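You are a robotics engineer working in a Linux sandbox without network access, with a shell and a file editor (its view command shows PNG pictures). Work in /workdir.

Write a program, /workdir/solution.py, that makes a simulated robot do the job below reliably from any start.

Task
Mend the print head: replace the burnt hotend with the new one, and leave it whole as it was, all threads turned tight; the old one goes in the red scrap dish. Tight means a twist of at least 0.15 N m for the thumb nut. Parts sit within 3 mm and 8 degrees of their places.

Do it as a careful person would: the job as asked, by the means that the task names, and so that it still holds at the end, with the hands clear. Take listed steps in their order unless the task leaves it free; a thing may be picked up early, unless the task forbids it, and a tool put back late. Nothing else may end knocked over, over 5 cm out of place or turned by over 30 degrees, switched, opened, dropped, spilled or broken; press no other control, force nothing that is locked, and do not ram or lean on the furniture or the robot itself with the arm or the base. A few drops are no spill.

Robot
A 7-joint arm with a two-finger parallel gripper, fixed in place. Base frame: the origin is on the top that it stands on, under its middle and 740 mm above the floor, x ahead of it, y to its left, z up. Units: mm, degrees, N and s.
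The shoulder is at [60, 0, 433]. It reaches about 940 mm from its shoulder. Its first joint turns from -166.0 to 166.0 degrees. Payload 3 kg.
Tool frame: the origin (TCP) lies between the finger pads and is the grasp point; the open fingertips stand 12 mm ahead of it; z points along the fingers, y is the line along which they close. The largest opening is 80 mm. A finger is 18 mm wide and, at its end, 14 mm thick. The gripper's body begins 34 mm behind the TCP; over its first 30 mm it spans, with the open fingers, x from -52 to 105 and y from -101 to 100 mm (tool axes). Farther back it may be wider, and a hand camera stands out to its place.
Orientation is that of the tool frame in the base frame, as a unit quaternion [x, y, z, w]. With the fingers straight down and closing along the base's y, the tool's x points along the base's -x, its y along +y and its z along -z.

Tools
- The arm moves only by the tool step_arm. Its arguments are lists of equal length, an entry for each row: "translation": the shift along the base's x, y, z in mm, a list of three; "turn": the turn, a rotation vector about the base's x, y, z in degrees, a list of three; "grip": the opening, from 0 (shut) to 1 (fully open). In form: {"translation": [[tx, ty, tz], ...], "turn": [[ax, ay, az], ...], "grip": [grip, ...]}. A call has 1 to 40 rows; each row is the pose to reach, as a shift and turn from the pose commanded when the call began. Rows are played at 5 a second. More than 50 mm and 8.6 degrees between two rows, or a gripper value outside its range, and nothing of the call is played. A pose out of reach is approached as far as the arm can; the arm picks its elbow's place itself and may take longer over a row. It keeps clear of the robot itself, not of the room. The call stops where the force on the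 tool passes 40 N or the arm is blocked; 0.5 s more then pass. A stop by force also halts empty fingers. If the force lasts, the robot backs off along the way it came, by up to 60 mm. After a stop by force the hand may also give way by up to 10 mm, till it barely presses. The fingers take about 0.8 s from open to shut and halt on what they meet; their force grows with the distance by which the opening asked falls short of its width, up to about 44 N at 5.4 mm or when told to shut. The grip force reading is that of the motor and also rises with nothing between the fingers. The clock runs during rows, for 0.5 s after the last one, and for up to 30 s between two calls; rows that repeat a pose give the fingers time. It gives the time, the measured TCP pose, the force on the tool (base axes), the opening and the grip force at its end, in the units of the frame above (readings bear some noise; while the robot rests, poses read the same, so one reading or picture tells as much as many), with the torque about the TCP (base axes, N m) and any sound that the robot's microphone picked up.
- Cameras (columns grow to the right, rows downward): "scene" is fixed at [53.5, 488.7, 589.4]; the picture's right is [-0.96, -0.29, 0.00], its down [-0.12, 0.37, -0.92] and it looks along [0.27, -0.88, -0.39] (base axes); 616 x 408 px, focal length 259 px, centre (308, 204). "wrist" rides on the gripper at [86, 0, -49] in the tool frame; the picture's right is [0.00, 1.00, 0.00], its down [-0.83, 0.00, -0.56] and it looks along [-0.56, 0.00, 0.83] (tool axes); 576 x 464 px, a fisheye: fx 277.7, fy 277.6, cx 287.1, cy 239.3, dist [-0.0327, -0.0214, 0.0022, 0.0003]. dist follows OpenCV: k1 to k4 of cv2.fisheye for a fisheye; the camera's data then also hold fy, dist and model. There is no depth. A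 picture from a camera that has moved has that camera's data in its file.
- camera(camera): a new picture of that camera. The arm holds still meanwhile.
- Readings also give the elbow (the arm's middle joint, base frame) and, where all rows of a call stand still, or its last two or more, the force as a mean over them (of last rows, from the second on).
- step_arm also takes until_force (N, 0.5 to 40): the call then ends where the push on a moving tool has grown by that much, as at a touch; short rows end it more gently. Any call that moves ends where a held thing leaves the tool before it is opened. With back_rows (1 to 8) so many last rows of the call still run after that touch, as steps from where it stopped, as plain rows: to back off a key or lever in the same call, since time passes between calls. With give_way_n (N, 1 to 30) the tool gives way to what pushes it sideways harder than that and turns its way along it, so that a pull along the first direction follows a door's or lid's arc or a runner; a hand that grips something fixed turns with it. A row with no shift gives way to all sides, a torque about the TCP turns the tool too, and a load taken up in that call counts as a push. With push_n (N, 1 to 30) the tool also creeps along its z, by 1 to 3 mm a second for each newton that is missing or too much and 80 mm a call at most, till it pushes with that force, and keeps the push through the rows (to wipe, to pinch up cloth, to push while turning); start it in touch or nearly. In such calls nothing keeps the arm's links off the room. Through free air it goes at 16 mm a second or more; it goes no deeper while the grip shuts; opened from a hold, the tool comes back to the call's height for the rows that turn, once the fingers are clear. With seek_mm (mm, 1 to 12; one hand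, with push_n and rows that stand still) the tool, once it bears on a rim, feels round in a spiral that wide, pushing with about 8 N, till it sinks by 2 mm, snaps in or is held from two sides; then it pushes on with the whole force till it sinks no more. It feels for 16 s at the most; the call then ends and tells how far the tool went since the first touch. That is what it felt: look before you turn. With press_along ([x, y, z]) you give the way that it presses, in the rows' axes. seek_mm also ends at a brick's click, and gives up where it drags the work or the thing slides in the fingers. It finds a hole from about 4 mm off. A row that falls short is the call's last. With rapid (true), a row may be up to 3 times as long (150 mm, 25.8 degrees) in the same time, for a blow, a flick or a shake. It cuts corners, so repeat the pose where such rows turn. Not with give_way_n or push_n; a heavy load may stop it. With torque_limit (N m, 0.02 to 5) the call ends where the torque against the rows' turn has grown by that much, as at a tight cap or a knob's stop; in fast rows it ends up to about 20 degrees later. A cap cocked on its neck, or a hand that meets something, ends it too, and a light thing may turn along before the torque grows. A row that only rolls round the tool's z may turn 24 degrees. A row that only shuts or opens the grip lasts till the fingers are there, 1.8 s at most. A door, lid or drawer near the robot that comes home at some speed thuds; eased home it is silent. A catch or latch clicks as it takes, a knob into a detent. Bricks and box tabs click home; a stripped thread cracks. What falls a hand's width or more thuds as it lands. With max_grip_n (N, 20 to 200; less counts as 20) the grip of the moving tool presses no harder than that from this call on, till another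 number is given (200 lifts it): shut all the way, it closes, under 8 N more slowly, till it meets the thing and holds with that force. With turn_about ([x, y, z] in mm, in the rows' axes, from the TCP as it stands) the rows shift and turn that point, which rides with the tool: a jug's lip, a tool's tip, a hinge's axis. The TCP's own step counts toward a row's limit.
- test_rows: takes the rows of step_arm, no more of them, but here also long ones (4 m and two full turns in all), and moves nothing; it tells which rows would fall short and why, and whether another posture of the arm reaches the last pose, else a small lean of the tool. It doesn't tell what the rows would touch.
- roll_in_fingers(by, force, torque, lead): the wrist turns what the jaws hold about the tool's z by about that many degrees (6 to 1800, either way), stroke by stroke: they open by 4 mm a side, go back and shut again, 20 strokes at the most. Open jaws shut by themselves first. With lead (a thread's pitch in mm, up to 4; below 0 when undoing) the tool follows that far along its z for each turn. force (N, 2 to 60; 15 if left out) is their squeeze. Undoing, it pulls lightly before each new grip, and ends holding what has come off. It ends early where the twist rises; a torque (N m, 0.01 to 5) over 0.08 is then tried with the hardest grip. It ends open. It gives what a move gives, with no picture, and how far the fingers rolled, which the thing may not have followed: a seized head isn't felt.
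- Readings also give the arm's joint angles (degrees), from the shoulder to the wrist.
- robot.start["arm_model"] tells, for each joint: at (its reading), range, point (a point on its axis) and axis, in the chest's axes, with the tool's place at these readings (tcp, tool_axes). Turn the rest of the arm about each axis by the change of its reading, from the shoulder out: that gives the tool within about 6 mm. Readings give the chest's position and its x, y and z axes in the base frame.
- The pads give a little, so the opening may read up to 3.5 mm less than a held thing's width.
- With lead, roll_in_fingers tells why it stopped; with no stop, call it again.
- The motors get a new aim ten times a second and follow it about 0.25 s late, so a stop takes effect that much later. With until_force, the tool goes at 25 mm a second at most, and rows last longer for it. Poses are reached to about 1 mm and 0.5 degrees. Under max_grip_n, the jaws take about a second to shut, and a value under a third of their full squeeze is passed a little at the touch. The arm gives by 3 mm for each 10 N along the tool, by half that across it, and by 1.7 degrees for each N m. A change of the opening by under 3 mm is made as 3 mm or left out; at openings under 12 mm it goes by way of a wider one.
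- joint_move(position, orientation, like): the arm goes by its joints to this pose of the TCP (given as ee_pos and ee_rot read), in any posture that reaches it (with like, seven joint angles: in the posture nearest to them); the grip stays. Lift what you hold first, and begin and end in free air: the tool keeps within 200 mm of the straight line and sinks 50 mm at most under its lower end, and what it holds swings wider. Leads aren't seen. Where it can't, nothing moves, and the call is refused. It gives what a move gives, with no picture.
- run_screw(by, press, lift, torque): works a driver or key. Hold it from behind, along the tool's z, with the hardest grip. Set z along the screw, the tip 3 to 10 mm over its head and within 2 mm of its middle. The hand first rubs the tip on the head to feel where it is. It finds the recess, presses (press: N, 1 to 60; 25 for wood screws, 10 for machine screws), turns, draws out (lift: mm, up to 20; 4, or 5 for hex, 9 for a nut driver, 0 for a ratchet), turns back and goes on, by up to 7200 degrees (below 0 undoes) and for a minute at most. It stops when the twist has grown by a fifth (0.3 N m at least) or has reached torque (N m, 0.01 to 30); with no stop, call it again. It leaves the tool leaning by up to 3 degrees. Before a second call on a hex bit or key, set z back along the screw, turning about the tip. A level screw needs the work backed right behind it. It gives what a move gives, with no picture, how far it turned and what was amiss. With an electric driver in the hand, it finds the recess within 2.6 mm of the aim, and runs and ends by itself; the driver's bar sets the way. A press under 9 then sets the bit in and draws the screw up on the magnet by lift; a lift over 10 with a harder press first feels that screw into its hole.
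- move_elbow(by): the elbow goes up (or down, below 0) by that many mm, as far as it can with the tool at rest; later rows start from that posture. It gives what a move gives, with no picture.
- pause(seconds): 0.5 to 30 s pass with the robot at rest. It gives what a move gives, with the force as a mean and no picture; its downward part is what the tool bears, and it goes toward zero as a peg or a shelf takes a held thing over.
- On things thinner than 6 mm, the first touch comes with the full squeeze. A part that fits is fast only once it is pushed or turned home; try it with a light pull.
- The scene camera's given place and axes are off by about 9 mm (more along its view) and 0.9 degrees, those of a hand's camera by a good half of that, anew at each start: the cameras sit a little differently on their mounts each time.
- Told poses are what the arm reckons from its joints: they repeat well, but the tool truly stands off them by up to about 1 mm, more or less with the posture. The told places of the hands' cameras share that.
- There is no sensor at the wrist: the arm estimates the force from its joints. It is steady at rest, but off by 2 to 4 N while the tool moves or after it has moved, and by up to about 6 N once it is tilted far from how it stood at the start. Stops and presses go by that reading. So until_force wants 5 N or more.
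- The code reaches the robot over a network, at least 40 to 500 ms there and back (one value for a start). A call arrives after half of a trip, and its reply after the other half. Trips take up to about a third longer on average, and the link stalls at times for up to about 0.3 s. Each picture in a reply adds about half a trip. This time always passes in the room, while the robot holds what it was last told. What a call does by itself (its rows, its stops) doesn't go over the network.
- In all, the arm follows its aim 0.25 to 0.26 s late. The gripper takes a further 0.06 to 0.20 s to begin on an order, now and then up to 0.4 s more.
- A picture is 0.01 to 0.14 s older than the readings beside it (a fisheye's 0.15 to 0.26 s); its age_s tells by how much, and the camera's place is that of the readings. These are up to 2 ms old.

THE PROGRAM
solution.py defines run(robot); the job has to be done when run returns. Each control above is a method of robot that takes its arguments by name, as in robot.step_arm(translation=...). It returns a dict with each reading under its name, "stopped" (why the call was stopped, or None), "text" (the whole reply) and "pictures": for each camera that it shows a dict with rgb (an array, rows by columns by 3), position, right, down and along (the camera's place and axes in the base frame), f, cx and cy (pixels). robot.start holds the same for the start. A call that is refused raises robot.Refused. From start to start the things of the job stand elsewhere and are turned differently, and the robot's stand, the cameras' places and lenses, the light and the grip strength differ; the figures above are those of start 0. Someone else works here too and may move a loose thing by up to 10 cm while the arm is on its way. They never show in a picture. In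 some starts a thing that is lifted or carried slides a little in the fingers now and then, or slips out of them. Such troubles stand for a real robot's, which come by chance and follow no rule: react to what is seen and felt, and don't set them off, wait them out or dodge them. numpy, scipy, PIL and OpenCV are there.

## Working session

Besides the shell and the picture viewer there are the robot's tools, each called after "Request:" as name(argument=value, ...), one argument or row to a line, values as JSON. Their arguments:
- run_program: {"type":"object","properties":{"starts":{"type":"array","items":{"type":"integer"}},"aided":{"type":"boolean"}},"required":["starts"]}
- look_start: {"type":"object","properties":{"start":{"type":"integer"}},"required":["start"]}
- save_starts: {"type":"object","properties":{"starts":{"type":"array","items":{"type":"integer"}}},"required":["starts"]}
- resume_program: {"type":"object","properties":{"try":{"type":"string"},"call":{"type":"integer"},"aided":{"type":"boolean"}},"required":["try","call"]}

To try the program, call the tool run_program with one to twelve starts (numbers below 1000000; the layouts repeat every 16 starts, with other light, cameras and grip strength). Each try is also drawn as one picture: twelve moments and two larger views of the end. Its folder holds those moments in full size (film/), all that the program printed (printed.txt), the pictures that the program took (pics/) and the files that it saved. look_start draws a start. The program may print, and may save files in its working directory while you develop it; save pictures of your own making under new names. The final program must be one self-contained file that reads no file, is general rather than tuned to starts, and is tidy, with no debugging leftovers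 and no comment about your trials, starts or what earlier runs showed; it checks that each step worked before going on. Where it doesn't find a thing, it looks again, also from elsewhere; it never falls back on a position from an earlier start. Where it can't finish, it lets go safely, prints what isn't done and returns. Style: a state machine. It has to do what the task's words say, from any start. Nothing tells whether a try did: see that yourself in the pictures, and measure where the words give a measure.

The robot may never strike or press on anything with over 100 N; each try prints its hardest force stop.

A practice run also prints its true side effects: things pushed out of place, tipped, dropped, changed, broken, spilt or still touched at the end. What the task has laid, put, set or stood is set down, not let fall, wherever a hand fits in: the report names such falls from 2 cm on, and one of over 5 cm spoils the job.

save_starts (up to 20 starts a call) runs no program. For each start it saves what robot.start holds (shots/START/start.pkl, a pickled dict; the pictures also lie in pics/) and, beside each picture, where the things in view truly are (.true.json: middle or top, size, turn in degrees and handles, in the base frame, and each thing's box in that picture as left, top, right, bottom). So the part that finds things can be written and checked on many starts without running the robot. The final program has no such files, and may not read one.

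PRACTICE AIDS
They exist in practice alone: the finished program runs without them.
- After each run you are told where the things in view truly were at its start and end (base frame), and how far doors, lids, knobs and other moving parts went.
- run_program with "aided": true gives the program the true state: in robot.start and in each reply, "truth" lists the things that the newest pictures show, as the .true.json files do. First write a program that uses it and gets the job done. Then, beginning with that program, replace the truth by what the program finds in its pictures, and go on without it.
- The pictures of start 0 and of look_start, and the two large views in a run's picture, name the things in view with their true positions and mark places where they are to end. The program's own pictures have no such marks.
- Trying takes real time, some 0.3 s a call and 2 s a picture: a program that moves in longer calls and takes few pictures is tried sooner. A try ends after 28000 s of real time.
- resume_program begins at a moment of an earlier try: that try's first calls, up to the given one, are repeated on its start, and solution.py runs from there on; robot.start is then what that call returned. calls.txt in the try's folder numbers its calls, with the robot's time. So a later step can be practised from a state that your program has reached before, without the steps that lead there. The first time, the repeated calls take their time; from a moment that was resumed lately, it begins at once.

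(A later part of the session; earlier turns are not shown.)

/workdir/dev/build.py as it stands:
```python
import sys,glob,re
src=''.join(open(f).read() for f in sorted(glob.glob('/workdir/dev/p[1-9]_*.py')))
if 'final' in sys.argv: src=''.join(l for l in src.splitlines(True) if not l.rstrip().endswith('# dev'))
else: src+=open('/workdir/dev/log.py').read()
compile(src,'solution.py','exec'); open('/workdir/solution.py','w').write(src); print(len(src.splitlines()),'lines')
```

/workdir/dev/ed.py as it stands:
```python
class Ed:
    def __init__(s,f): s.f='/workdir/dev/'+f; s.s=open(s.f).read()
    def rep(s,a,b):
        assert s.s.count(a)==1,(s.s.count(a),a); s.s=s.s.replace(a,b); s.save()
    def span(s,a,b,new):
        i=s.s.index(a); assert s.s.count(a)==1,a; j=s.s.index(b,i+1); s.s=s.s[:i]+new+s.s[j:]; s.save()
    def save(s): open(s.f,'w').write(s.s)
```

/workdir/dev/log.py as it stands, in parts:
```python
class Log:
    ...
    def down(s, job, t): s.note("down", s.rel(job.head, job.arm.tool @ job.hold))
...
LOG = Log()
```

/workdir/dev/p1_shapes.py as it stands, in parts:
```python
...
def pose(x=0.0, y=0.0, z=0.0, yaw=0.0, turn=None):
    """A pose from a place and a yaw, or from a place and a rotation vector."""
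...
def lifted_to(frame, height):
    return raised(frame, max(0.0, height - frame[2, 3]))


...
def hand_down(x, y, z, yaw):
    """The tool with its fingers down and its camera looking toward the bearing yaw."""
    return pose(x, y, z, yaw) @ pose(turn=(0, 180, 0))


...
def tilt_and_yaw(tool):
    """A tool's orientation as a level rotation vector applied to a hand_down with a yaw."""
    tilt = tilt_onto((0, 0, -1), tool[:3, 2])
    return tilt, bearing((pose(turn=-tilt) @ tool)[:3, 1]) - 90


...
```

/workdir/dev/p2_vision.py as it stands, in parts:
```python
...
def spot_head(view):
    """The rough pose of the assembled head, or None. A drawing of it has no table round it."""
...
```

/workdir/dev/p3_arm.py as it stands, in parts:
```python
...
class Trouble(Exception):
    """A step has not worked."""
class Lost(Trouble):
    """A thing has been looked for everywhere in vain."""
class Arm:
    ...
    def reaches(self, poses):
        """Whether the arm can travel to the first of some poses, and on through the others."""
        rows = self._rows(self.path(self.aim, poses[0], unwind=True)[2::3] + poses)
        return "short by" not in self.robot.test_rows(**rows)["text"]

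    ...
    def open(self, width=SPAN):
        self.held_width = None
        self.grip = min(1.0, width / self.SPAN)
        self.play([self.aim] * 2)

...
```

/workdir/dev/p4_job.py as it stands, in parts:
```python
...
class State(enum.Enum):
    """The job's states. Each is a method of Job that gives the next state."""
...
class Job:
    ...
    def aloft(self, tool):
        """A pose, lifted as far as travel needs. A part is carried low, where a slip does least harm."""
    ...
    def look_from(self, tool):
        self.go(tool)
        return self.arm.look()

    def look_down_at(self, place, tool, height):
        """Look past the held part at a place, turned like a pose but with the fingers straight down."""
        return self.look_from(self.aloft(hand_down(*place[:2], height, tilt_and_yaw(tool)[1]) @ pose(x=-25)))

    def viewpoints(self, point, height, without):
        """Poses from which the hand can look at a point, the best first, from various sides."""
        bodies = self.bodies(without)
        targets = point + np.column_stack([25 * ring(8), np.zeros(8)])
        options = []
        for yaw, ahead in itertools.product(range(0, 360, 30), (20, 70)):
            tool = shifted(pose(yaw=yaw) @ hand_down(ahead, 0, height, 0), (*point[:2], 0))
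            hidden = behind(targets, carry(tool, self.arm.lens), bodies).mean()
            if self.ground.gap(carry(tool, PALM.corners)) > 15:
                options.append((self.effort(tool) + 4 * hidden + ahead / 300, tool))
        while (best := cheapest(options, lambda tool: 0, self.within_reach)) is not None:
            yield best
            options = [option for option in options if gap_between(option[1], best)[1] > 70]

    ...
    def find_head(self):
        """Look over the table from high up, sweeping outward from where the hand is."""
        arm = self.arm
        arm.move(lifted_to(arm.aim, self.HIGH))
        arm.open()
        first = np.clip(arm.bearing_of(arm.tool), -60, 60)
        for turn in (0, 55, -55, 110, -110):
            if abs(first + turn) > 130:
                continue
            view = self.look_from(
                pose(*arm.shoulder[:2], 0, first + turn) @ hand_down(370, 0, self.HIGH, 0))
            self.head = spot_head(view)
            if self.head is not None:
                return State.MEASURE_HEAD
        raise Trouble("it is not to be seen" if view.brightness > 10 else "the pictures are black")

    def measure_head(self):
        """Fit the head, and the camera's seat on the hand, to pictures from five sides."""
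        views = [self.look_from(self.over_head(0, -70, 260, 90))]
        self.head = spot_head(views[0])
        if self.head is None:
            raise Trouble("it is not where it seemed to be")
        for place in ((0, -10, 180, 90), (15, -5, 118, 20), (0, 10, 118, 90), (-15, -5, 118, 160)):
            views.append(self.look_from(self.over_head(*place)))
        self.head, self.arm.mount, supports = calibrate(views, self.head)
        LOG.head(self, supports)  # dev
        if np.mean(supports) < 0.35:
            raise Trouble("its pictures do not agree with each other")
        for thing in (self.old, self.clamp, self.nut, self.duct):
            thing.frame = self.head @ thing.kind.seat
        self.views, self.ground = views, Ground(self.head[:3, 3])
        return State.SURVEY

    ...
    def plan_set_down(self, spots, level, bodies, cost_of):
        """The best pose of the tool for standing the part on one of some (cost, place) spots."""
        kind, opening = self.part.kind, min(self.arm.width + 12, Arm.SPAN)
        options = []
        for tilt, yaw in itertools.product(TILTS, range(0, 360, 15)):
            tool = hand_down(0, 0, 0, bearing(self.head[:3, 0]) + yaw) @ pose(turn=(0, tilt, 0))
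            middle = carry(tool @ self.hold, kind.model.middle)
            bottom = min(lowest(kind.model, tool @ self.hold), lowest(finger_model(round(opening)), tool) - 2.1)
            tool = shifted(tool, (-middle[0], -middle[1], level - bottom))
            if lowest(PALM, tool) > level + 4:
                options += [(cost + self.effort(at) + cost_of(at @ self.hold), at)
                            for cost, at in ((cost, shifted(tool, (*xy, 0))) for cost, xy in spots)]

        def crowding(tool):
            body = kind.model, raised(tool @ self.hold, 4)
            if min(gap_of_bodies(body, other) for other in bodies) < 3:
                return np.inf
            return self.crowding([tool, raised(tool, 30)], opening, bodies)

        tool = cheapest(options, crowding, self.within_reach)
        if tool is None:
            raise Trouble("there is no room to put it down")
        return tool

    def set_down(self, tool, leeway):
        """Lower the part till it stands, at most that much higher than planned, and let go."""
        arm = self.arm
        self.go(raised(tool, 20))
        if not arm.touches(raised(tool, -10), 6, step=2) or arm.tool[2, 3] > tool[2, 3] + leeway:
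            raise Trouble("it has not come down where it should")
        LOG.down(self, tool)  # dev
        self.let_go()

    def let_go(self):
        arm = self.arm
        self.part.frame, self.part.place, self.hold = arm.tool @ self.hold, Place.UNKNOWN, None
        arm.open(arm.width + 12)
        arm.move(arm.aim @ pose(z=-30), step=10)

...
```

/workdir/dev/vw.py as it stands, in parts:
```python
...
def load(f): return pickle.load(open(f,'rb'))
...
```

View /workdir/view/a.png

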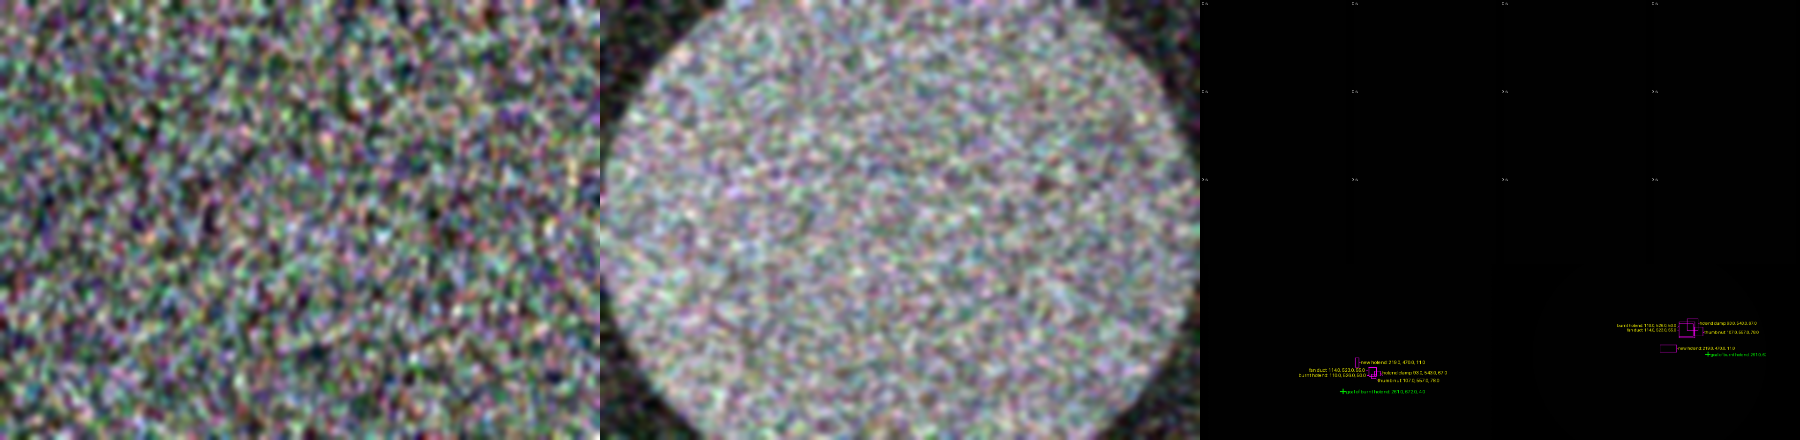

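Request:
run_program(
  starts=[7,102,103,104,105,106,107,101],
  aided=true,
)

```text
start 7: the program ran to its end; ended at 124 s after 86 calls; force stops 0; side effects: none; picture: runs/039_start7/film.png
truly, at the start (base frame, mm): new hotend middle [219.0, 470.0, 11.0], turned 16.0 degrees; hotend clamp middle [93.0, 543.0, 67.0], turned 45.0 degrees; thumb nut middle [107.0, 557.0, 78.0], turned 45.0 degrees; fan duct middle [114.0, 523.0, 55.0], turned 45.0 degrees; burnt hotend middle [110.0, 526.0, 50.0], turned 45.0 degrees; red scrap dish inside top [261.0, 672.0, 4.0], turned 76.0 degrees
truly, at the end (base frame, mm): new hotend middle [219.0, 470.0, 11.0], turned 16.0 degrees; hotend clamp middle [93.0, 543.0, 67.0], turned 45.0 degrees; thumb nut middle [107.0, 557.0, 78.0], turned 45.0 degrees; fan duct middle [114.0, 523.0, 55.0], turned 45.0 degrees; burnt hotend middle [110.0, 526.0, 50.0], turned 45.0 degrees; red scrap dish inside top [261.0, 672.0, 4.0], turned 76.0 degrees
print head, find_head: the arm has fallen short
print head, find_head: the arm has fallen short
print head, find_head: the arm has fallen short
print head, find_head: the arm has fallen short
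print head, find_head: the arm has fallen short
print head, find_head: the arm has fallen short
print head, find_head: the arm has fallen short
print head, find_head: the arm has fallen short
print head, find_head: the arm has fallen short
print head, find_head: the arm has fallen short
print head, find_head: the arm has fallen short
print head, find_head: the arm has fallen short
Not done: the burnt hotend is on its seat.
Not done: the new hotend is on the table.

start 102: the program ran to its end; ended at 846 s after 298 calls; force stops 0; side effects: none; picture: runs/039_start102/film.png
truly, at the start (base frame, mm): new hotend middle [78.0, 475.0, 11.0], turned -159.0 degrees; hotend clamp middle [128.0, 578.0, 67.0], turned 45.0 degrees; thumb nut middle [143.0, 593.0, 78.0], turned 45.0 degrees; fan duct middle [149.0, 558.0, 55.0], turned 45.0 degrees; burnt hotend middle [145.0, 562.0, 50.0], turned 45.0 degrees; red scrap dish inside top [256.0, 643.0, 4.0], turned 62.0 degrees; leaflet middle [-15.0, 742.0, 133.0], turned 50.0 degrees; red scrap dish middle [256.0, 643.0, 14.0], turned 62.0 degrees
truly, at the end (base frame, mm): new hotend middle [145.0, 562.0, 50.0], turned 45.0 degrees; hotend clamp middle [128.0, 579.0, 67.0], turned 45.0 degrees; thumb nut middle [143.0, 593.0, 78.0], turned -21.0 degrees; fan duct middle [149.0, 558.0, 55.0], turned 45.0 degrees; burnt hotend middle [257.0, 643.0, 15.0], turned 31.0 degrees; red scrap dish inside top [256.0, 643.0, 4.0], turned 62.0 degrees; red scrap dish middle [256.0, 643.0, 14.0], turned 62.0 degrees; leaflet middle [-15.0, 742.0, 133.0], turned 50.0 degrees; stepper motor middle [511.0, 733.0, 31.0], turned 35.0 degrees
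new hotend, insert: it has to be taken anew
Done: the head is whole with the new hotend, and the burnt one is in the dish.

start 103: the program ran to its end; ended at 823 s after 310 calls; force stops 0; side effects: none; picture: runs/039_start103/film.png
truly, at the start (base frame, mm): new hotend middle [219.0, 470.0, 11.0], turned 16.0 degrees; hotend clamp middle [93.0, 543.0, 67.0], turned 45.0 degrees; thumb nut middle [107.0, 557.0, 78.0], turned 45.0 degrees; fan duct middle [114.0, 523.0, 55.0], turned 45.0 degrees; burnt hotend middle [110.0, 526.0, 50.0], turned 45.0 degrees; red scrap dish inside top [261.0, 672.0, 4.0], turned 76.0 degrees; red scrap dish middle [261.0, 672.0, 14.0], turned 76.0 degrees
truly, at the end (base frame, mm): new hotend middle [110.0, 526.0, 50.0], turned 45.0 degrees; hotend clamp middle [93.0, 543.0, 67.0], turned 45.0 degrees; thumb nut middle [107.0, 557.0, 78.0], turned -150.0 degrees; fan duct middle [114.0, 523.0, 55.0], turned 45.0 degrees; burnt hotend middle [259.0, 672.0, 15.0], turned 30.0 degrees; red scrap dish inside top [261.0, 673.0, 4.0], turned 76.0 degrees; red scrap dish middle [261.0, 673.0, 14.0], turned 76.0 degrees; leaflet middle [-33.0, 805.0, 133.0], turned 51.0 degrees; stepper motor middle [476.0, 698.0, 31.0], turned 35.0 degrees
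Done: the head is whole with the new hotend, and the burnt one is in the dish.

start 104: the program ran to its end; ended at 801 s after 297 calls; force stops 0; side effects: none; picture: runs/039_start104/film.png
truly, at the start (base frame, mm): new hotend middle [485.0, 101.0, 11.0], turned -13.0 degrees; hotend clamp middle [600.0, 218.0, 67.0], turned 0.0 degrees; thumb nut middle [620.0, 218.0, 78.0], turned 0.0 degrees; fan duct middle [600.0, 189.0, 55.0], turned 0.0 degrees; burnt hotend middle [600.0, 194.0, 50.0], turned 0.0 degrees; red scrap dish inside top [826.0, 132.0, 4.0], turned 27.0 degrees; leaflet middle [512.0, 406.0, 133.0], turned -6.0 degrees
truly, at the end (base frame, mm): new hotend middle [600.0, 194.0, 50.0], turned 0.0 degrees; hotend clamp middle [601.0, 218.0, 67.0], turned 0.0 degrees; thumb nut middle [620.0, 218.0, 78.0], turned 160.0 degrees; fan duct middle [600.0, 189.0, 55.0], turned 0.0 degrees; burnt hotend middle [822.0, 130.0, 15.0], turned -31.0 degrees; red scrap dish inside top [826.0, 132.0, 4.0], turned 27.0 degrees; red scrap dish middle [826.0, 132.0, 14.0], turned 27.0 degrees; leaflet middle [512.0, 406.0, 133.0], turned -6.0 degrees; stepper motor middle [980.0, 57.0, 31.0], turned -10.0 degrees
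Done: the head is whole with the new hotend, and the burnt one is in the dish.

start 105: the program ran to its end; ended at 778 s after 278 calls; force stops 0; side effects: none; picture: runs/039_start105/film.png
truly, at the start (base frame, mm): new hotend middle [223.0, 346.0, 11.0], turned 100.0 degrees; hotend clamp middle [450.0, 318.0, 67.0], turned 0.0 degrees; thumb nut middle [470.0, 318.0, 78.0], turned 0.0 degrees; fan duct middle [450.0, 289.0, 55.0], turned 0.0 degrees; burnt hotend middle [450.0, 294.0, 50.0], turned 0.0 degrees; red scrap dish inside top [701.0, 201.0, 4.0], turned -29.0 degrees; red scrap dish middle [701.0, 201.0, 14.0], turned -29.0 degrees; stepper motor middle [830.0, 157.0, 31.0], turned -10.0 degrees
truly, at the end (base frame, mm): new hotend middle [450.0, 294.0, 50.0], turned 0.0 degrees; hotend clamp middle [451.0, 318.0, 67.0], turned 0.0 degrees; thumb nut middle [470.0, 318.0, 78.0], turned -62.0 degrees; fan duct middle [450.0, 289.0, 55.0], turned 0.0 degrees; burnt hotend middle [701.0, 202.0, 15.0], turned -15.0 degrees; red scrap dish inside top [702.0, 201.0, 4.0], turned -29.0 degrees; red scrap dish middle [702.0, 201.0, 14.0], turned -29.0 degrees; leaflet middle [477.0, 593.0, 133.0], turned 3.0 degrees; stepper motor middle [830.0, 157.0, 31.0], turned -10.0 degrees
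Done: the head is whole with the new hotend, and the burnt one is in the dish.

start 106: the program ran to its end; ended at 787 s after 304 calls; force stops 0; side effects: none; picture: runs/039_start106/film.png
truly, at the start (base frame, mm): new hotend middle [59.0, 417.0, 11.0], turned 114.0 degrees; hotend clamp middle [128.0, 508.0, 67.0], turned 45.0 degrees; thumb nut middle [143.0, 522.0, 78.0], turned 45.0 degrees; fan duct middle [149.0, 487.0, 55.0], turned 45.0 degrees; red scrap dish inside top [267.0, 583.0, 4.0], turned 59.0 degrees; leaflet middle [-54.0, 608.0, 133.0], turned 48.0 degrees; filament spool middle [-510.0, 312.0, 32.0], turned 45.0 degrees
truly, at the end (base frame, mm): new hotend middle [146.0, 491.0, 50.0], turned 45.0 degrees; hotend clamp middle [128.0, 508.0, 67.0], turned 45.0 degrees; thumb nut middle [143.0, 522.0, 78.0], turned -154.0 degrees; fan duct middle [149.0, 487.0, 55.0], turned 45.0 degrees; burnt hotend middle [265.0, 582.0, 15.0], turned 30.0 degrees; red scrap dish inside top [267.0, 583.0, 4.0], turned 59.0 degrees; red scrap dish middle [267.0, 583.0, 14.0], turned 59.0 degrees; leaflet middle [-54.0, 608.0, 133.0], turned 48.0 degrees; stepper motor middle [511.0, 663.0, 31.0], turned 35.0 degrees
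Done: the head is whole with the new hotend, and the burnt one is in the dish.

start 107: the program ran to its end; ended at 376 s after 146 calls; force stops 0; side effects: none; picture: runs/039_start107/film.png
truly, at the start (base frame, mm): new hotend middle [48.0, 363.0, 11.0], turned 24.0 degrees; hotend clamp middle [128.0, 578.0, 67.0], turned 45.0 degrees; thumb nut middle [143.0, 593.0, 78.0], turned 45.0 degrees; fan duct middle [149.0, 558.0, 55.0], turned 45.0 degrees; burnt hotend middle [145.0, 562.0, 50.0], turned 45.0 degrees; red scrap dish inside top [343.0, 750.0, 4.0], turned 74.0 degrees
truly, at the end (base frame, mm): new hotend middle [48.0, 363.0, 11.0], turned 24.0 degrees; hotend clamp middle [259.0, 449.0, 9.0], turned 60.0 degrees; thumb nut middle [302.0, 548.0, 10.0], turned -31.0 degrees; fan duct middle [161.0, 407.0, 21.0], turned 45.0 degrees; burnt hotend middle [316.0, 391.0, 11.0], turned 15.0 degrees; red scrap dish inside top [343.0, 750.0, 4.0], turned 74.0 degrees; red scrap dish middle [343.0, 750.0, 14.0], turned 74.0 degrees; stepper motor middle [511.0, 733.0, 31.0], turned 35.0 degrees
burnt hotend, discard: the arm has fallen short
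burnt hotend, discard: the arm has fallen short
burnt hotend, discard: the arm has fallen short
burnt hotend, discard: the arm has fallen short
burnt hotend, discard: the arm has fallen short
burnt hotend, discard: the arm has fallen short
burnt hotend, discard: the arm has fallen short
burnt hotend, discard: the arm has fallen short
burnt hotend, discard: the arm has fallen short
burnt hotend, discard: the arm has fallen short
burnt hotend, discard: the arm has fallen short
burnt hotend, discard: the arm has fallen short
Not done: the burnt hotend is on the table.
Not done: the new hotend is on the table.
Not done: the clamp is on the table.
Not done: the thumb nut is on the table.
Not done: the fan duct is on the table.

start 101: the program ran to its end; ended at 414 s after 165 calls; force stops 0; side effects: none; picture: runs/039_start101/film.png
truly, at the start (base frame, mm): new hotend middle [27.0, 523.0, 11.0], turned -135.0 degrees; hotend clamp middle [164.0, 614.0, 67.0], turned 45.0 degrees; thumb nut middle [178.0, 628.0, 78.0], turned 45.0 degrees; fan duct middle [185.0, 593.0, 55.0], turned 45.0 degrees; burnt hotend middle [181.0, 597.0, 50.0], turned 45.0 degrees; red scrap dish inside top [324.0, 768.0, 4.0], turned 60.0 degrees
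truly, at the end (base frame, mm): new hotend middle [27.0, 523.0, 11.0], turned -135.0 degrees; hotend clamp middle [295.0, 484.0, 9.0], turned 60.0 degrees; thumb nut middle [195.0, 442.0, 10.0], turned 150.0 degrees; fan duct middle [336.0, 583.0, 21.0], turned 30.0 degrees; burnt hotend middle [97.0, 398.0, 11.0], turned 46.0 degrees; red scrap dish inside top [324.0, 768.0, 4.0], turned 60.0 degrees; leaflet middle [0.0, 805.0, 133.0], turned 58.0 degrees
burnt hotend, discard: the arm has fallen short
burnt hotend, discard: the arm has fallen short
burnt hotend, discard: the arm has fallen short
burnt hotend, discard: the arm has fallen short
burnt hotend, discard: the arm has fallen short
burnt hotend, discard: the arm has fallen short
burnt hotend, discard: the arm has fallen short
burnt hotend, discard: the arm has fallen short
burnt hotend, discard: the arm has fallen short
burnt hotend, discard: the arm has fallen short
burnt hotend, discard: the arm has fallen short
burnt hotend, discard: the arm has fallen short
Not done: the burnt hotend is on the table.
Not done: the new hotend is on the table.
Not done: the clamp is on the table.
Not done: the thumb nut is on the table.
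Not done: the fan duct is on the table.
```

```bash
cd /workdir/runs && sed -n '/^discard/,$p' 039_start107/log.txt | head -24 | sed 's/  */ /g' | cut -c1-200; echo; head -40 039_start7/log.txt | sed 's/  */ /g' | cut -c1-200; grep "^    down" 027_start5/log.txt 028_start11/log.txt 039_start104/log.txt| sed 's/  */ /g'; python - <<'E'
import pickle
s=pickle.load(open('/workdir/shots/7/start.pkl','rb')); print(s['ee_pos'],s['joint angles'], s['arm_model']['range'])
E
```

```text
discard burnt hotend call 85 t 296.3
 . 86 300.8 [262.1 10. 113.2] yaw 49 J3 16.6 J7 -19.8 F [-0.5 0.7 -0.8] w 20.5 
TROUBLE <run_path>.Trouble: the arm has fallen short
recover burnt hotend call 86 t 300.8
 . 87 302.7 [262.2 11.3 133.9] yaw 49 J3 16.7 J7 -18.8 F [-0.6 -0.5 -0.9] w 20.5 
 . 88 303.7 [262.2 11.2 133.7] yaw 49 J3 16.7 J7 -18.8 F [-0.7 -0.4 -1. ] w 20.5 
discard burnt hotend call 88 t 303.7
 . 89 305.5 [265.6 9.7 131.3] yaw 48 J3 11.8 J7 -20.2 F [-0.9 -0.6 -0.8] w 20.5 
TROUBLE <run_path>.Trouble: the arm has fallen short
recover burnt hotend call 89 t 305.5
 . 90 307.6 [264.9 9.5 150.9] yaw 48 J3 10.7 J7 -19.7 F [-1.1 -0.2 -0.3] w 20.5 
 . 91 308.5 [264.8 9.6 150.8] yaw 48 J3 10.7 J7 -19.7 F [-1.3 -0.2 -0.5] w 20.5 
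discard burnt hotend call 91 t 308.5
 . 92 310.3 [267.5 10.6 146.5] yaw 47 J3 8.2 J7 -20.6 F [-1.1 -0.3 -1.1] w 20.5 
TROUBLE <run_path>.Trouble: the arm has fallen short
recover burnt hotend call 92 t 310.3
 . 93 312.3 [267.8 10.4 166.5] yaw 47 J3 5.7 J7 -20.7 F [-1.7 -0.6 -1.5] w 20.5 
 . 94 313.2 [267.8 10.3 166.3] yaw 47 J3 5.7 J7 -20.7 F [-1.8 -0.6 -1.6] w 20.5 
discard burnt hotend call 94 t 313.2
 . 95 315.2 [268.8 9.7 160.3] yaw 47 J3 5.2 J7 -21.3 F [-1.4 0.1 -0.7] w 20.5 
TROUBLE <run_path>.Trouble: the arm has fallen short
recover burnt hotend call 95 t 315.2
 . 96 317.0 [268. 9.7 179.8] yaw 47 J3 3.6 J7 -21.3 F [-1.5 0.3 -0.7] w 20.5 
 . 97 317.9 [267.9 9.8 179.8] yaw 47 J3 3.6 J7 -21.3 F [-1.6 0.2 -0.8] w 20.5 

 . 0 0.0 [ 72.4 386.8 364.4] yaw 0 J3 15.8 J7 81.8 F [ 0. -0.1 0.1] w 79.9 
find_head call 0 t 0.0
 . 1 1.0 [ 72.6 386.8 364.4] yaw 0 J3 15.8 J7 81.7 F [0.1 0. 0. ] w 79.9 
 . 2 2.0 [ 72.6 386.8 364.4] yaw 0 J3 15.8 J7 81.7 F [ 0. -0.1 0.1] w 79.9 
 . 3 4.5 [245.5 320. 340. ] yaw 60 J3 -11.3 J7 4.9 F [-0.3 0.7 1. ] w 79.9 
 pic 0 call 4
 . 5 8.7 [-96.8 335.2 339.9] yaw -245 J3 -35.8 J7 16.5 F [0.2 0. 1.2] w 79.9 
 pic 1 call 6
 . 7 11.0 [ 91.4 227. 339.1] yaw 75 J3 -57.6 J7 53.8 F [-0.7 -0.9 2.1] w 79.9 
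TROUBLE <run_path>.Trouble: the arm has fallen short
recover call 7 t 11.0
find_head call 7 t 11.0
 . 8 12.0 [ 91.3 227.2 340.2] yaw 76 J3 -57.0 J7 53.4 F [-0.4 -0.3 1.2] w 79.9 
 . 9 13.1 [ 91.3 227.2 340.2] yaw 76 J3 -57.0 J7 53.4 F [-0.3 -0.3 1.2] w 79.9 
 . 10 14.9 [245.8 320.4 340.4] yaw 60 J3 -70.3 J7 48.3 F [-1.7 -0.5 0.2] w 79.9 
 pic 2 call 11
 . 12 18.6 [-95.9 335.9 341.1] yaw -245 J3 -50.5 J7 25.4 F [-0.7 0.1 1. ] w 79.9 
 pic 3 call 13
 . 14 21.5 [ 92.1 225.7 340.7] yaw 76 J3 -56.9 J7 53.7 F [1.2 0.9 1. ] w 79.9 
TROUBLE <run_path>.Trouble: the arm has fallen short
recover call 14 t 21.5
find_head call 14 t 21.5
 . 15 22.5 [ 92. 225.8 340.7] yaw 76 J3 -56.9 J7 53.7 F [1.2 0.9 1.1] w 79.9 
 . 16 23.6 [ 92. 225.8 340.7] yaw 76 J3 -56.9 J7 53.7 F [1.3 0.9 1.1] w 79.9 
 . 17 25.4 [245.3 321.5 339.5] yaw 60 J3 -70.7 J7 49.1 F [-0.5 -0.4 -0.7] w 79.9 
 pic 4 call 18
 . 19 29.1 [-95. 336.3 340.4] yaw -245 J3 -50.7 J7 25.2 F [-0.4 -0.1 0.1] w 79.9 
 pic 5 call 20
 . 21 32.0 [ 93.4 226.2 340. ] yaw 75 J3 -57.6 J7 54.0 F [-1. 0.8 1.4] w 79.9 
TROUBLE <run_path>.Trouble: the arm has fallen short
recover call 21 t 32.0
find_head call 21 t 32.0
 . 22 33.0 [ 93.3 226.2 340. ] yaw 75 J3 -57.6 J7 54.0 F [-1. 0.7 1.4] w 79.9 
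 . 23 34.0 [ 93.3 226.2 340. ] yaw 75 J3 -57.6 J7 54.0 F [-1. 0.7 1.4] w 79.9 
 . 24 35.9 [245.1 319.9 339.5] yaw 60 J3 -70.6 J7 49.3 F [-1.2 -1. 1. ] w 79.9 
 pic 6 call 25
 . 26 39.6 [-95.8 335.2 340.4] yaw -245 J3 -50.7 J7 25.3 F [ 0.3 -1.3 0.1] w 79.9 
 pic 7 call 27
 . 28 42.5 [ 92.1 226.7 340.1] yaw 76 J3 -57.3 J7 53.8 F [-0.3 0.2 1. ] w 79.9 
TROUBLE <run_path>.Trouble: the arm has fallen short
027_start5/log.txt: down [ 0.74 -119.96 -0.76 0.52 -0.16 -0.44]
027_start5/log.txt: down [ 81.82 -119.23 -1.87 -0.45 0.15 -30.14]
027_start5/log.txt: down [ -79.17 -119.16 -0.81 -0.07 -0.08 30.09]
027_start5/log.txt: down [206.64 16.78 10.65 13.75 -3.75 -29.68]
027_start5/log.txt: down [ 160.33 -120.24 -0.33 0.36 -0.03 60.08]
028_start11/log.txt: down [ 0.57 -120.27 -0.23 0.37 -0.2 0.07]
028_start11/log.txt: down [ 80.55 -118.36 -0.61 0.21 -0.18 14.75]
028_start11/log.txt: down [ -79.56 -119.64 -0.59 0.1 0.21 29.58]
028_start11/log.txt: down [257.92 -14.8 6.27 7.02 -2.76 -44.81]
028_start11/log.txt: down [ -80.05 -120.54 -0.85 -2.31 2.32 -25.35]
039_start104/log.txt: down [ 99.94 -120.16 -0.63 0.37 -0.03 -15.36]
039_start104/log.txt: down [ 1.6 -157.78 -1.74 -0.25 -0.13 -0.25]
039_start104/log.txt: down [ -99.81 -199.8 -1.03 -0.08 -0.2 -0.41]
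039_start104/log.txt: down [223.62 -60.28 5.79 7.3 -1.66 -30.36]
[72.4, 386.8, 364.4] [72.5, -23.9, 15.8, 153.1, 8.3, 50.3, 81.8] [[-164.0, 164.0], [-99.0, 99.0], [-164.0, 164.0], [6.0, 174.0], [-164.0, 164.0], [-33.0, 179.0], [-209.0, 119.0]]
```

```bash
cd /workdir/dev && python - <<'E'
from ed import Ed
e=Ed('p4_job.py')
e.span('''    def look_down_at(self''','''    def viewpoints(''','''    def look_down_at(self, place, tool, height):
        """Look past the held part at a place: from over a pose, with the fingers straight down if may be."""
        plumb = self.aloft(hand_down(*place[:2], height, tilt_and_yaw(tool)[1]) @ pose(x=-25))
        return self.look_from(plumb if self.arm.reaches([plumb]) else self.aloft(lifted_to(tool, height)))

''')
e.rep('''            raise Trouble("there is no room to put it down")
        return tool
''','''            raise Trouble("there is no room to put it down")
        self.vain.append(tool)
        return tool
''')
e.rep('''        LOG.down(self, tool)  # dev
        self.let_go()
''','''        LOG.down(self, tool)  # dev
        self.vain = []
        self.let_go()
''')
e.span('''        for turn in (0, 55, -55, 110, -110):''','''    def measure_head''','''        for turn in (0, 50, 100, 50, 0, -50, -100):
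            if abs(first + turn) > 130:
                continue
            view = self.look_from(
                pose(*arm.shoulder[:2], 0, first + turn) @ hand_down(370, 0, self.HIGH, 0))
            self.head = spot_head(view)
            if self.head is not None:
                return State.MEASURE_HEAD
        raise Lost("it is not to be seen" if view.brightness > 10 else "the pictures are black")

''')
E
sed -n '/def find_head/,/def measure_head/p' p4_job.py
```

```text
    def find_head(self):
        """Look over the table from high up, sweeping outward from where the hand is."""
        arm = self.arm
        arm.move(lifted_to(arm.aim, self.HIGH))
        arm.open()
        first = np.clip(arm.bearing_of(arm.tool), -60, 60)
        for turn in (0, 50, 100, 50, 0, -50, -100):
            if abs(first + turn) > 130:
                continue
            view = self.look_from(
                pose(*arm.shoulder[:2], 0, first + turn) @ hand_down(370, 0, self.HIGH, 0))
            self.head = spot_head(view)
            if self.head is not None:
                return State.MEASURE_HEAD
        raise Lost("it is not to be seen" if view.brightness > 10 else "the pictures are black")

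    def measure_head(self):
```

```bash
cd /workdir/dev && python build.py
```

```text
2113 lines
```

Request:
run_program(
  starts=[7,107,101,96,97,98,99,108,110,111],
  aided=true,
)

```text
start 7: the program ran to its end; ended at 53 s after 42 calls; force stops 0; side effects: none; picture: runs/040_start7/film.png
truly, at the start (base frame, mm): new hotend middle [219.0, 470.0, 11.0], turned 16.0 degrees; hotend clamp middle [93.0, 543.0, 67.0], turned 45.0 degrees; thumb nut middle [107.0, 557.0, 78.0], turned 45.0 degrees; fan duct middle [114.0, 523.0, 55.0], turned 45.0 degrees; burnt hotend middle [110.0, 526.0, 50.0], turned 45.0 degrees; red scrap dish inside top [261.0, 672.0, 4.0], turned 76.0 degrees
truly, at the end (base frame, mm): new hotend middle [219.0, 470.0, 11.0], turned 16.0 degrees; hotend clamp middle [93.0, 543.0, 67.0], turned 45.0 degrees; thumb nut middle [107.0, 557.0, 78.0], turned 45.0 degrees; fan duct middle [114.0, 523.0, 55.0], turned 45.0 degrees; burnt hotend middle [110.0, 526.0, 50.0], turned 45.0 degrees; red scrap dish inside top [261.0, 672.0, 4.0], turned 76.0 degrees
print head, find_head: the pictures are black
print head, find_head: the pictures are black
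print head, find_head: the pictures are black
Not done: the burnt hotend is on its seat.
Not done: the new hotend is on the table.

start 107: the program ran to its end; ended at 936 s after 377 calls; force stops 0; side effects: none; picture: runs/040_start107/film.png
truly, at the start (base frame, mm): new hotend middle [48.0, 363.0, 11.0], turned 24.0 degrees; hotend clamp middle [128.0, 578.0, 67.0], turned 45.0 degrees; thumb nut middle [143.0, 593.0, 78.0], turned 45.0 degrees; fan duct middle [149.0, 558.0, 55.0], turned 45.0 degrees; burnt hotend middle [145.0, 562.0, 50.0], turned 45.0 degrees; red scrap dish inside top [343.0, 750.0, 4.0], turned 74.0 degrees
truly, at the end (base frame, mm): new hotend middle [145.0, 562.0, 50.0], turned 45.0 degrees; hotend clamp middle [129.0, 579.0, 67.0], turned 45.0 degrees; thumb nut middle [143.0, 593.0, 78.0], turned 30.0 degrees; fan duct middle [149.0, 558.0, 55.0], turned -135.0 degrees; burnt hotend middle [337.0, 728.0, 15.0], turned 15.0 degrees; red scrap dish inside top [343.0, 750.0, 4.0], turned 74.0 degrees; leaflet middle [-59.0, 682.0, 133.0], turned 51.0 degrees; red scrap dish middle [343.0, 750.0, 14.0], turned 74.0 degrees; stepper motor middle [511.0, 733.0, 31.0], turned 35.0 degrees
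fan duct, lift: it has slipped out of the fingers
fan duct, shove: the fingers have no room to get at it
new hotend, insert: its neck does not find the rib
Done: the head is whole with the new hotend, and the burnt one is in the dish.

start 101: the program ran to its end; ended at 832 s after 327 calls; force stops 0; side effects: none; picture: runs/040_start101/film.png
truly, at the start (base frame, mm): new hotend middle [27.0, 523.0, 11.0], turned -135.0 degrees; hotend clamp middle [164.0, 614.0, 67.0], turned 45.0 degrees; thumb nut middle [178.0, 628.0, 78.0], turned 45.0 degrees; fan duct middle [185.0, 593.0, 55.0], turned 45.0 degrees; burnt hotend middle [181.0, 597.0, 50.0], turned 45.0 degrees; red scrap dish inside top [324.0, 768.0, 4.0], turned 60.0 degrees
truly, at the end (base frame, mm): new hotend middle [181.0, 597.0, 50.0], turned 45.0 degrees; hotend clamp middle [164.0, 614.0, 67.0], turned 45.0 degrees; thumb nut middle [178.0, 628.0, 78.0], turned -154.0 degrees; fan duct middle [185.0, 593.0, 55.0], turned 45.0 degrees; burnt hotend middle [313.0, 749.0, 15.0], turned 15.0 degrees; red scrap dish inside top [324.0, 768.0, 4.0], turned 60.0 degrees; red scrap dish middle [324.0, 768.0, 14.0], turned 60.0 degrees; leaflet middle [0.0, 805.0, 133.0], turned 58.0 degrees; stepper motor middle [547.0, 769.0, 31.0], turned 35.0 degrees
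new hotend, insert: it has to be taken anew
Done: the head is whole with the new hotend, and the burnt one is in the dish.

start 96: the program ran to its end; ended at 870 s after 316 calls; force stops 0; side effects: none; picture: runs/040_start96/film.png
truly, at the start (base frame, mm): new hotend middle [698.0, 244.0, 11.0], turned 87.0 degrees; hotend clamp middle [600.0, 218.0, 67.0], turned 0.0 degrees; thumb nut middle [620.0, 218.0, 78.0], turned 0.0 degrees; fan duct middle [600.0, 189.0, 55.0], turned 0.0 degrees; burnt hotend middle [600.0, 194.0, 50.0], turned 0.0 degrees; red scrap dish inside top [892.0, 181.0, 4.0], turned 27.0 degrees
truly, at the end (base frame, mm): new hotend middle [600.0, 194.0, 50.0], turned 0.0 degrees; hotend clamp middle [600.0, 218.0, 67.0], turned 0.0 degrees; thumb nut middle [620.0, 218.0, 78.0], turned 26.0 degrees; fan duct middle [600.0, 189.0, 55.0], turned 0.0 degrees; burnt hotend middle [872.0, 185.0, 15.0], turned -91.0 degrees; red scrap dish inside top [892.0, 181.0, 4.0], turned 27.0 degrees; red scrap dish middle [892.0, 181.0, 14.0], turned 27.0 degrees; stepper motor middle [980.0, 57.0, 31.0], turned -10.0 degrees; leaflet middle [679.0, 521.0, 133.0], turned -4.0 degrees
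Done: the head is whole with the new hotend, and the burnt one is in the dish.

start 97: the program ran to its end; ended at 842 s after 295 calls; force stops 0; side effects: none; picture: runs/040_start97/film.png
truly, at the start (base frame, mm): new hotend middle [17.0, 559.0, 11.0], turned -78.0 degrees; hotend clamp middle [164.0, 543.0, 67.0], turned 45.0 degrees; thumb nut middle [178.0, 557.0, 78.0], turned 45.0 degrees; fan duct middle [184.0, 523.0, 55.0], turned 45.0 degrees; burnt hotend middle [181.0, 526.0, 50.0], turned 45.0 degrees; red scrap dish inside top [327.0, 551.0, 4.0], turned 60.0 degrees; leaflet middle [29.0, 830.0, 133.0], turned 46.0 degrees
truly, at the end (base frame, mm): new hotend middle [180.0, 526.0, 50.0], turned 45.0 degrees; hotend clamp middle [164.0, 543.0, 67.0], turned 46.0 degrees; thumb nut middle [178.0, 557.0, 78.0], turned -155.0 degrees; fan duct middle [184.0, 523.0, 55.0], turned 45.0 degrees; burnt hotend middle [326.0, 554.0, 15.0], turned 30.0 degrees; red scrap dish inside top [327.0, 552.0, 4.0], turned 60.0 degrees; red scrap dish middle [327.0, 552.0, 14.0], turned 60.0 degrees; stepper motor middle [546.0, 698.0, 31.0], turned 35.0 degrees; leaflet middle [29.0, 830.0, 133.0], turned 46.0 degrees
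Done: the head is whole with the new hotend, and the burnt one is in the dish.

start 98: the program ran to its end; ended at 911 s after 380 calls; force stops 0; side effects: none; picture: runs/040_start98/film.png
truly, at the start (base frame, mm): new hotend middle [276.0, 326.0, 11.0], turned 145.0 degrees; hotend clamp middle [550.0, 318.0, 67.0], turned 0.0 degrees; thumb nut middle [570.0, 318.0, 78.0], turned 0.0 degrees; fan duct middle [550.0, 289.0, 55.0], turned 0.0 degrees; burnt hotend middle [550.0, 294.0, 50.0], turned 0.0 degrees; red scrap dish inside top [765.0, 210.0, 4.0], turned 22.0 degrees; leaflet middle [433.0, 548.0, 133.0], turned 11.0 degrees; red scrap dish middle [765.0, 210.0, 14.0], turned 22.0 degrees
truly, at the end (base frame, mm): new hotend middle [550.0, 293.0, 50.0], turned 0.0 degrees; hotend clamp middle [550.0, 318.0, 67.0], turned 0.0 degrees; thumb nut middle [570.0, 318.0, 78.0], turned 115.0 degrees; fan duct middle [550.0, 289.0, 55.0], turned 0.0 degrees; burnt hotend middle [764.0, 209.0, 15.0], turned -15.0 degrees; red scrap dish inside top [765.0, 210.0, 4.0], turned 22.0 degrees; red scrap dish middle [765.0, 210.0, 14.0], turned 22.0 degrees; leaflet middle [433.0, 548.0, 133.0], turned 11.0 degrees; stepper motor middle [930.0, 157.0, 31.0], turned -10.0 degrees
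new hotend, insert: its neck does not find the rib
new hotend, insert: its neck does not find the rib
Done: the head is whole with the new hotend, and the burnt one is in the dish.

start 99: the program ran to its end; ended at 939 s after 330 calls; force stops 0; side effects: none; picture: runs/040_start99/film.png
truly, at the start (base frame, mm): new hotend middle [117.0, 521.0, 11.0], turned -141.0 degrees; hotend clamp middle [164.0, 614.0, 67.0], turned 45.0 degrees; thumb nut middle [178.0, 628.0, 78.0], turned 45.0 degrees; fan duct middle [184.0, 593.0, 55.0], turned 45.0 degrees; burnt hotend middle [181.0, 597.0, 50.0], turned 45.0 degrees; red scrap dish inside top [331.0, 782.0, 4.0], turned 11.0 degrees; filament spool middle [-475.0, 418.0, 32.0], turned 45.0 degrees; leaflet middle [-28.0, 755.0, 133.0], turned 46.0 degrees
truly, at the end (base frame, mm): new hotend middle [181.0, 597.0, 50.0], turned 44.0 degrees; hotend clamp middle [164.0, 614.0, 67.0], turned 45.0 degrees; thumb nut middle [178.0, 628.0, 78.0], turned -111.0 degrees; fan duct middle [184.0, 593.0, 55.0], turned 45.0 degrees; burnt hotend middle [332.0, 766.0, 15.0], turned -13.0 degrees; red scrap dish inside top [331.0, 783.0, 4.0], turned 11.0 degrees; red scrap dish middle [331.0, 783.0, 14.0], turned 11.0 degrees; leaflet middle [-28.0, 755.0, 133.0], turned 46.0 degrees; stepper motor middle [546.0, 769.0, 31.0], turned 35.0 degrees
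new hotend, insert: it has to be taken anew
Done: the head is whole with the new hotend, and the burnt one is in the dish.

start 108: the program ran to its end; ended at 950 s after 403 calls; force stops 0; side effects: none; picture: runs/040_start108/film.png
truly, at the start (base frame, mm): new hotend middle [78.0, 435.0, 11.0], turned 170.0 degrees; hotend clamp middle [164.0, 543.0, 67.0], turned 45.0 degrees; thumb nut middle [178.0, 557.0, 78.0], turned 45.0 degrees; fan duct middle [184.0, 523.0, 55.0], turned 45.0 degrees; burnt hotend middle [181.0, 526.0, 50.0], turned 45.0 degrees; red scrap dish inside top [274.0, 789.0, 4.0], turned 55.0 degrees; leaflet middle [-92.0, 624.0, 133.0], turned 36.0 degrees
truly, at the end (base frame, mm): new hotend middle [181.0, 526.0, 50.0], turned 45.0 degrees; hotend clamp middle [164.0, 544.0, 67.0], turned 45.0 degrees; thumb nut middle [178.0, 557.0, 78.0], turned 164.0 degrees; fan duct middle [184.0, 523.0, 55.0], turned 45.0 degrees; burnt hotend middle [275.0, 770.0, 15.0], turned 14.0 degrees; red scrap dish inside top [274.0, 789.0, 4.0], turned 55.0 degrees; leaflet middle [-92.0, 624.0, 133.0], turned 36.0 degrees; red scrap dish middle [274.0, 789.0, 14.0], turned 55.0 degrees; stepper motor middle [546.0, 698.0, 31.0], turned 35.0 degrees
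new hotend, insert: its neck does not find the rib
new hotend, insert: its neck does not find the rib
Done: the head is whole with the new hotend, and the burnt one is in the dish.

start 110: the program ran to its end; ended at 936 s after 403 calls; force stops 0; side effects: none; picture: runs/040_start110/film.png
truly, at the start (base frame, mm): new hotend middle [241.0, 370.0, 11.0], turned -80.0 degrees; hotend clamp middle [450.0, 268.0, 67.0], turned 0.0 degrees; thumb nut middle [470.0, 268.0, 78.0], turned 0.0 degrees; fan duct middle [450.0, 239.0, 55.0], turned 0.0 degrees; burnt hotend middle [450.0, 244.0, 50.0], turned 0.0 degrees; red scrap dish inside top [617.0, 251.0, 4.0], turned -17.0 degrees; red scrap dish middle [617.0, 251.0, 14.0], turned -17.0 degrees
truly, at the end (base frame, mm): new hotend middle [450.0, 243.0, 50.0], turned 0.0 degrees; hotend clamp middle [451.0, 268.0, 67.0], turned 0.0 degrees; thumb nut middle [470.0, 268.0, 78.0], turned 160.0 degrees; fan duct middle [450.0, 239.0, 55.0], turned 0.0 degrees; burnt hotend middle [616.0, 252.0, 15.0], turned -15.0 degrees; red scrap dish inside top [617.0, 251.0, 4.0], turned -17.0 degrees; red scrap dish middle [617.0, 251.0, 14.0], turned -17.0 degrees; leaflet middle [514.0, 561.0, 133.0], turned 6.0 degrees; stepper motor middle [830.0, 107.0, 31.0], turned -10.0 degrees
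new hotend, lift: it has slipped out of the fingers
new hotend, insert: it has to be taken anew
new hotend, insert: its neck does not find the rib
Done: the head is whole with the new hotend, and the burnt one is in the dish.

start 111: the program ran to its end; ended at 890 s after 327 calls; force stops 0; side effects: none; picture: runs/040_start111/film.png
truly, at the start (base frame, mm): new hotend middle [120.0, 507.0, 11.0], turned -162.0 degrees; hotend clamp middle [270.0, 579.0, 67.0], turned 45.0 degrees; thumb nut middle [284.0, 593.0, 78.0], turned 45.0 degrees; fan duct middle [290.0, 558.0, 55.0], turned 45.0 degrees; burnt hotend middle [287.0, 562.0, 50.0], turned 45.0 degrees; red scrap dish inside top [487.0, 704.0, 4.0], turned 27.0 degrees; leaflet middle [71.0, 691.0, 133.0], turned 46.0 degrees
truly, at the end (base frame, mm): new hotend middle [287.0, 561.0, 50.0], turned 45.0 degrees; hotend clamp middle [270.0, 579.0, 67.0], turned 45.0 degrees; thumb nut middle [284.0, 593.0, 78.0], turned 161.0 degrees; fan duct middle [290.0, 558.0, 55.0], turned 45.0 degrees; burnt hotend middle [478.0, 681.0, 15.0], turned 15.0 degrees; red scrap dish inside top [487.0, 704.0, 4.0], turned 27.0 degrees; red scrap dish middle [487.0, 704.0, 14.0], turned 27.0 degrees; leaflet middle [71.0, 691.0, 133.0], turned 46.0 degrees; stepper motor middle [652.0, 734.0, 31.0], turned 35.0 degrees
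new hotend, insert: it has to be taken anew
Done: the head is whole with the new hotend, and the burnt one is in the dish.
```

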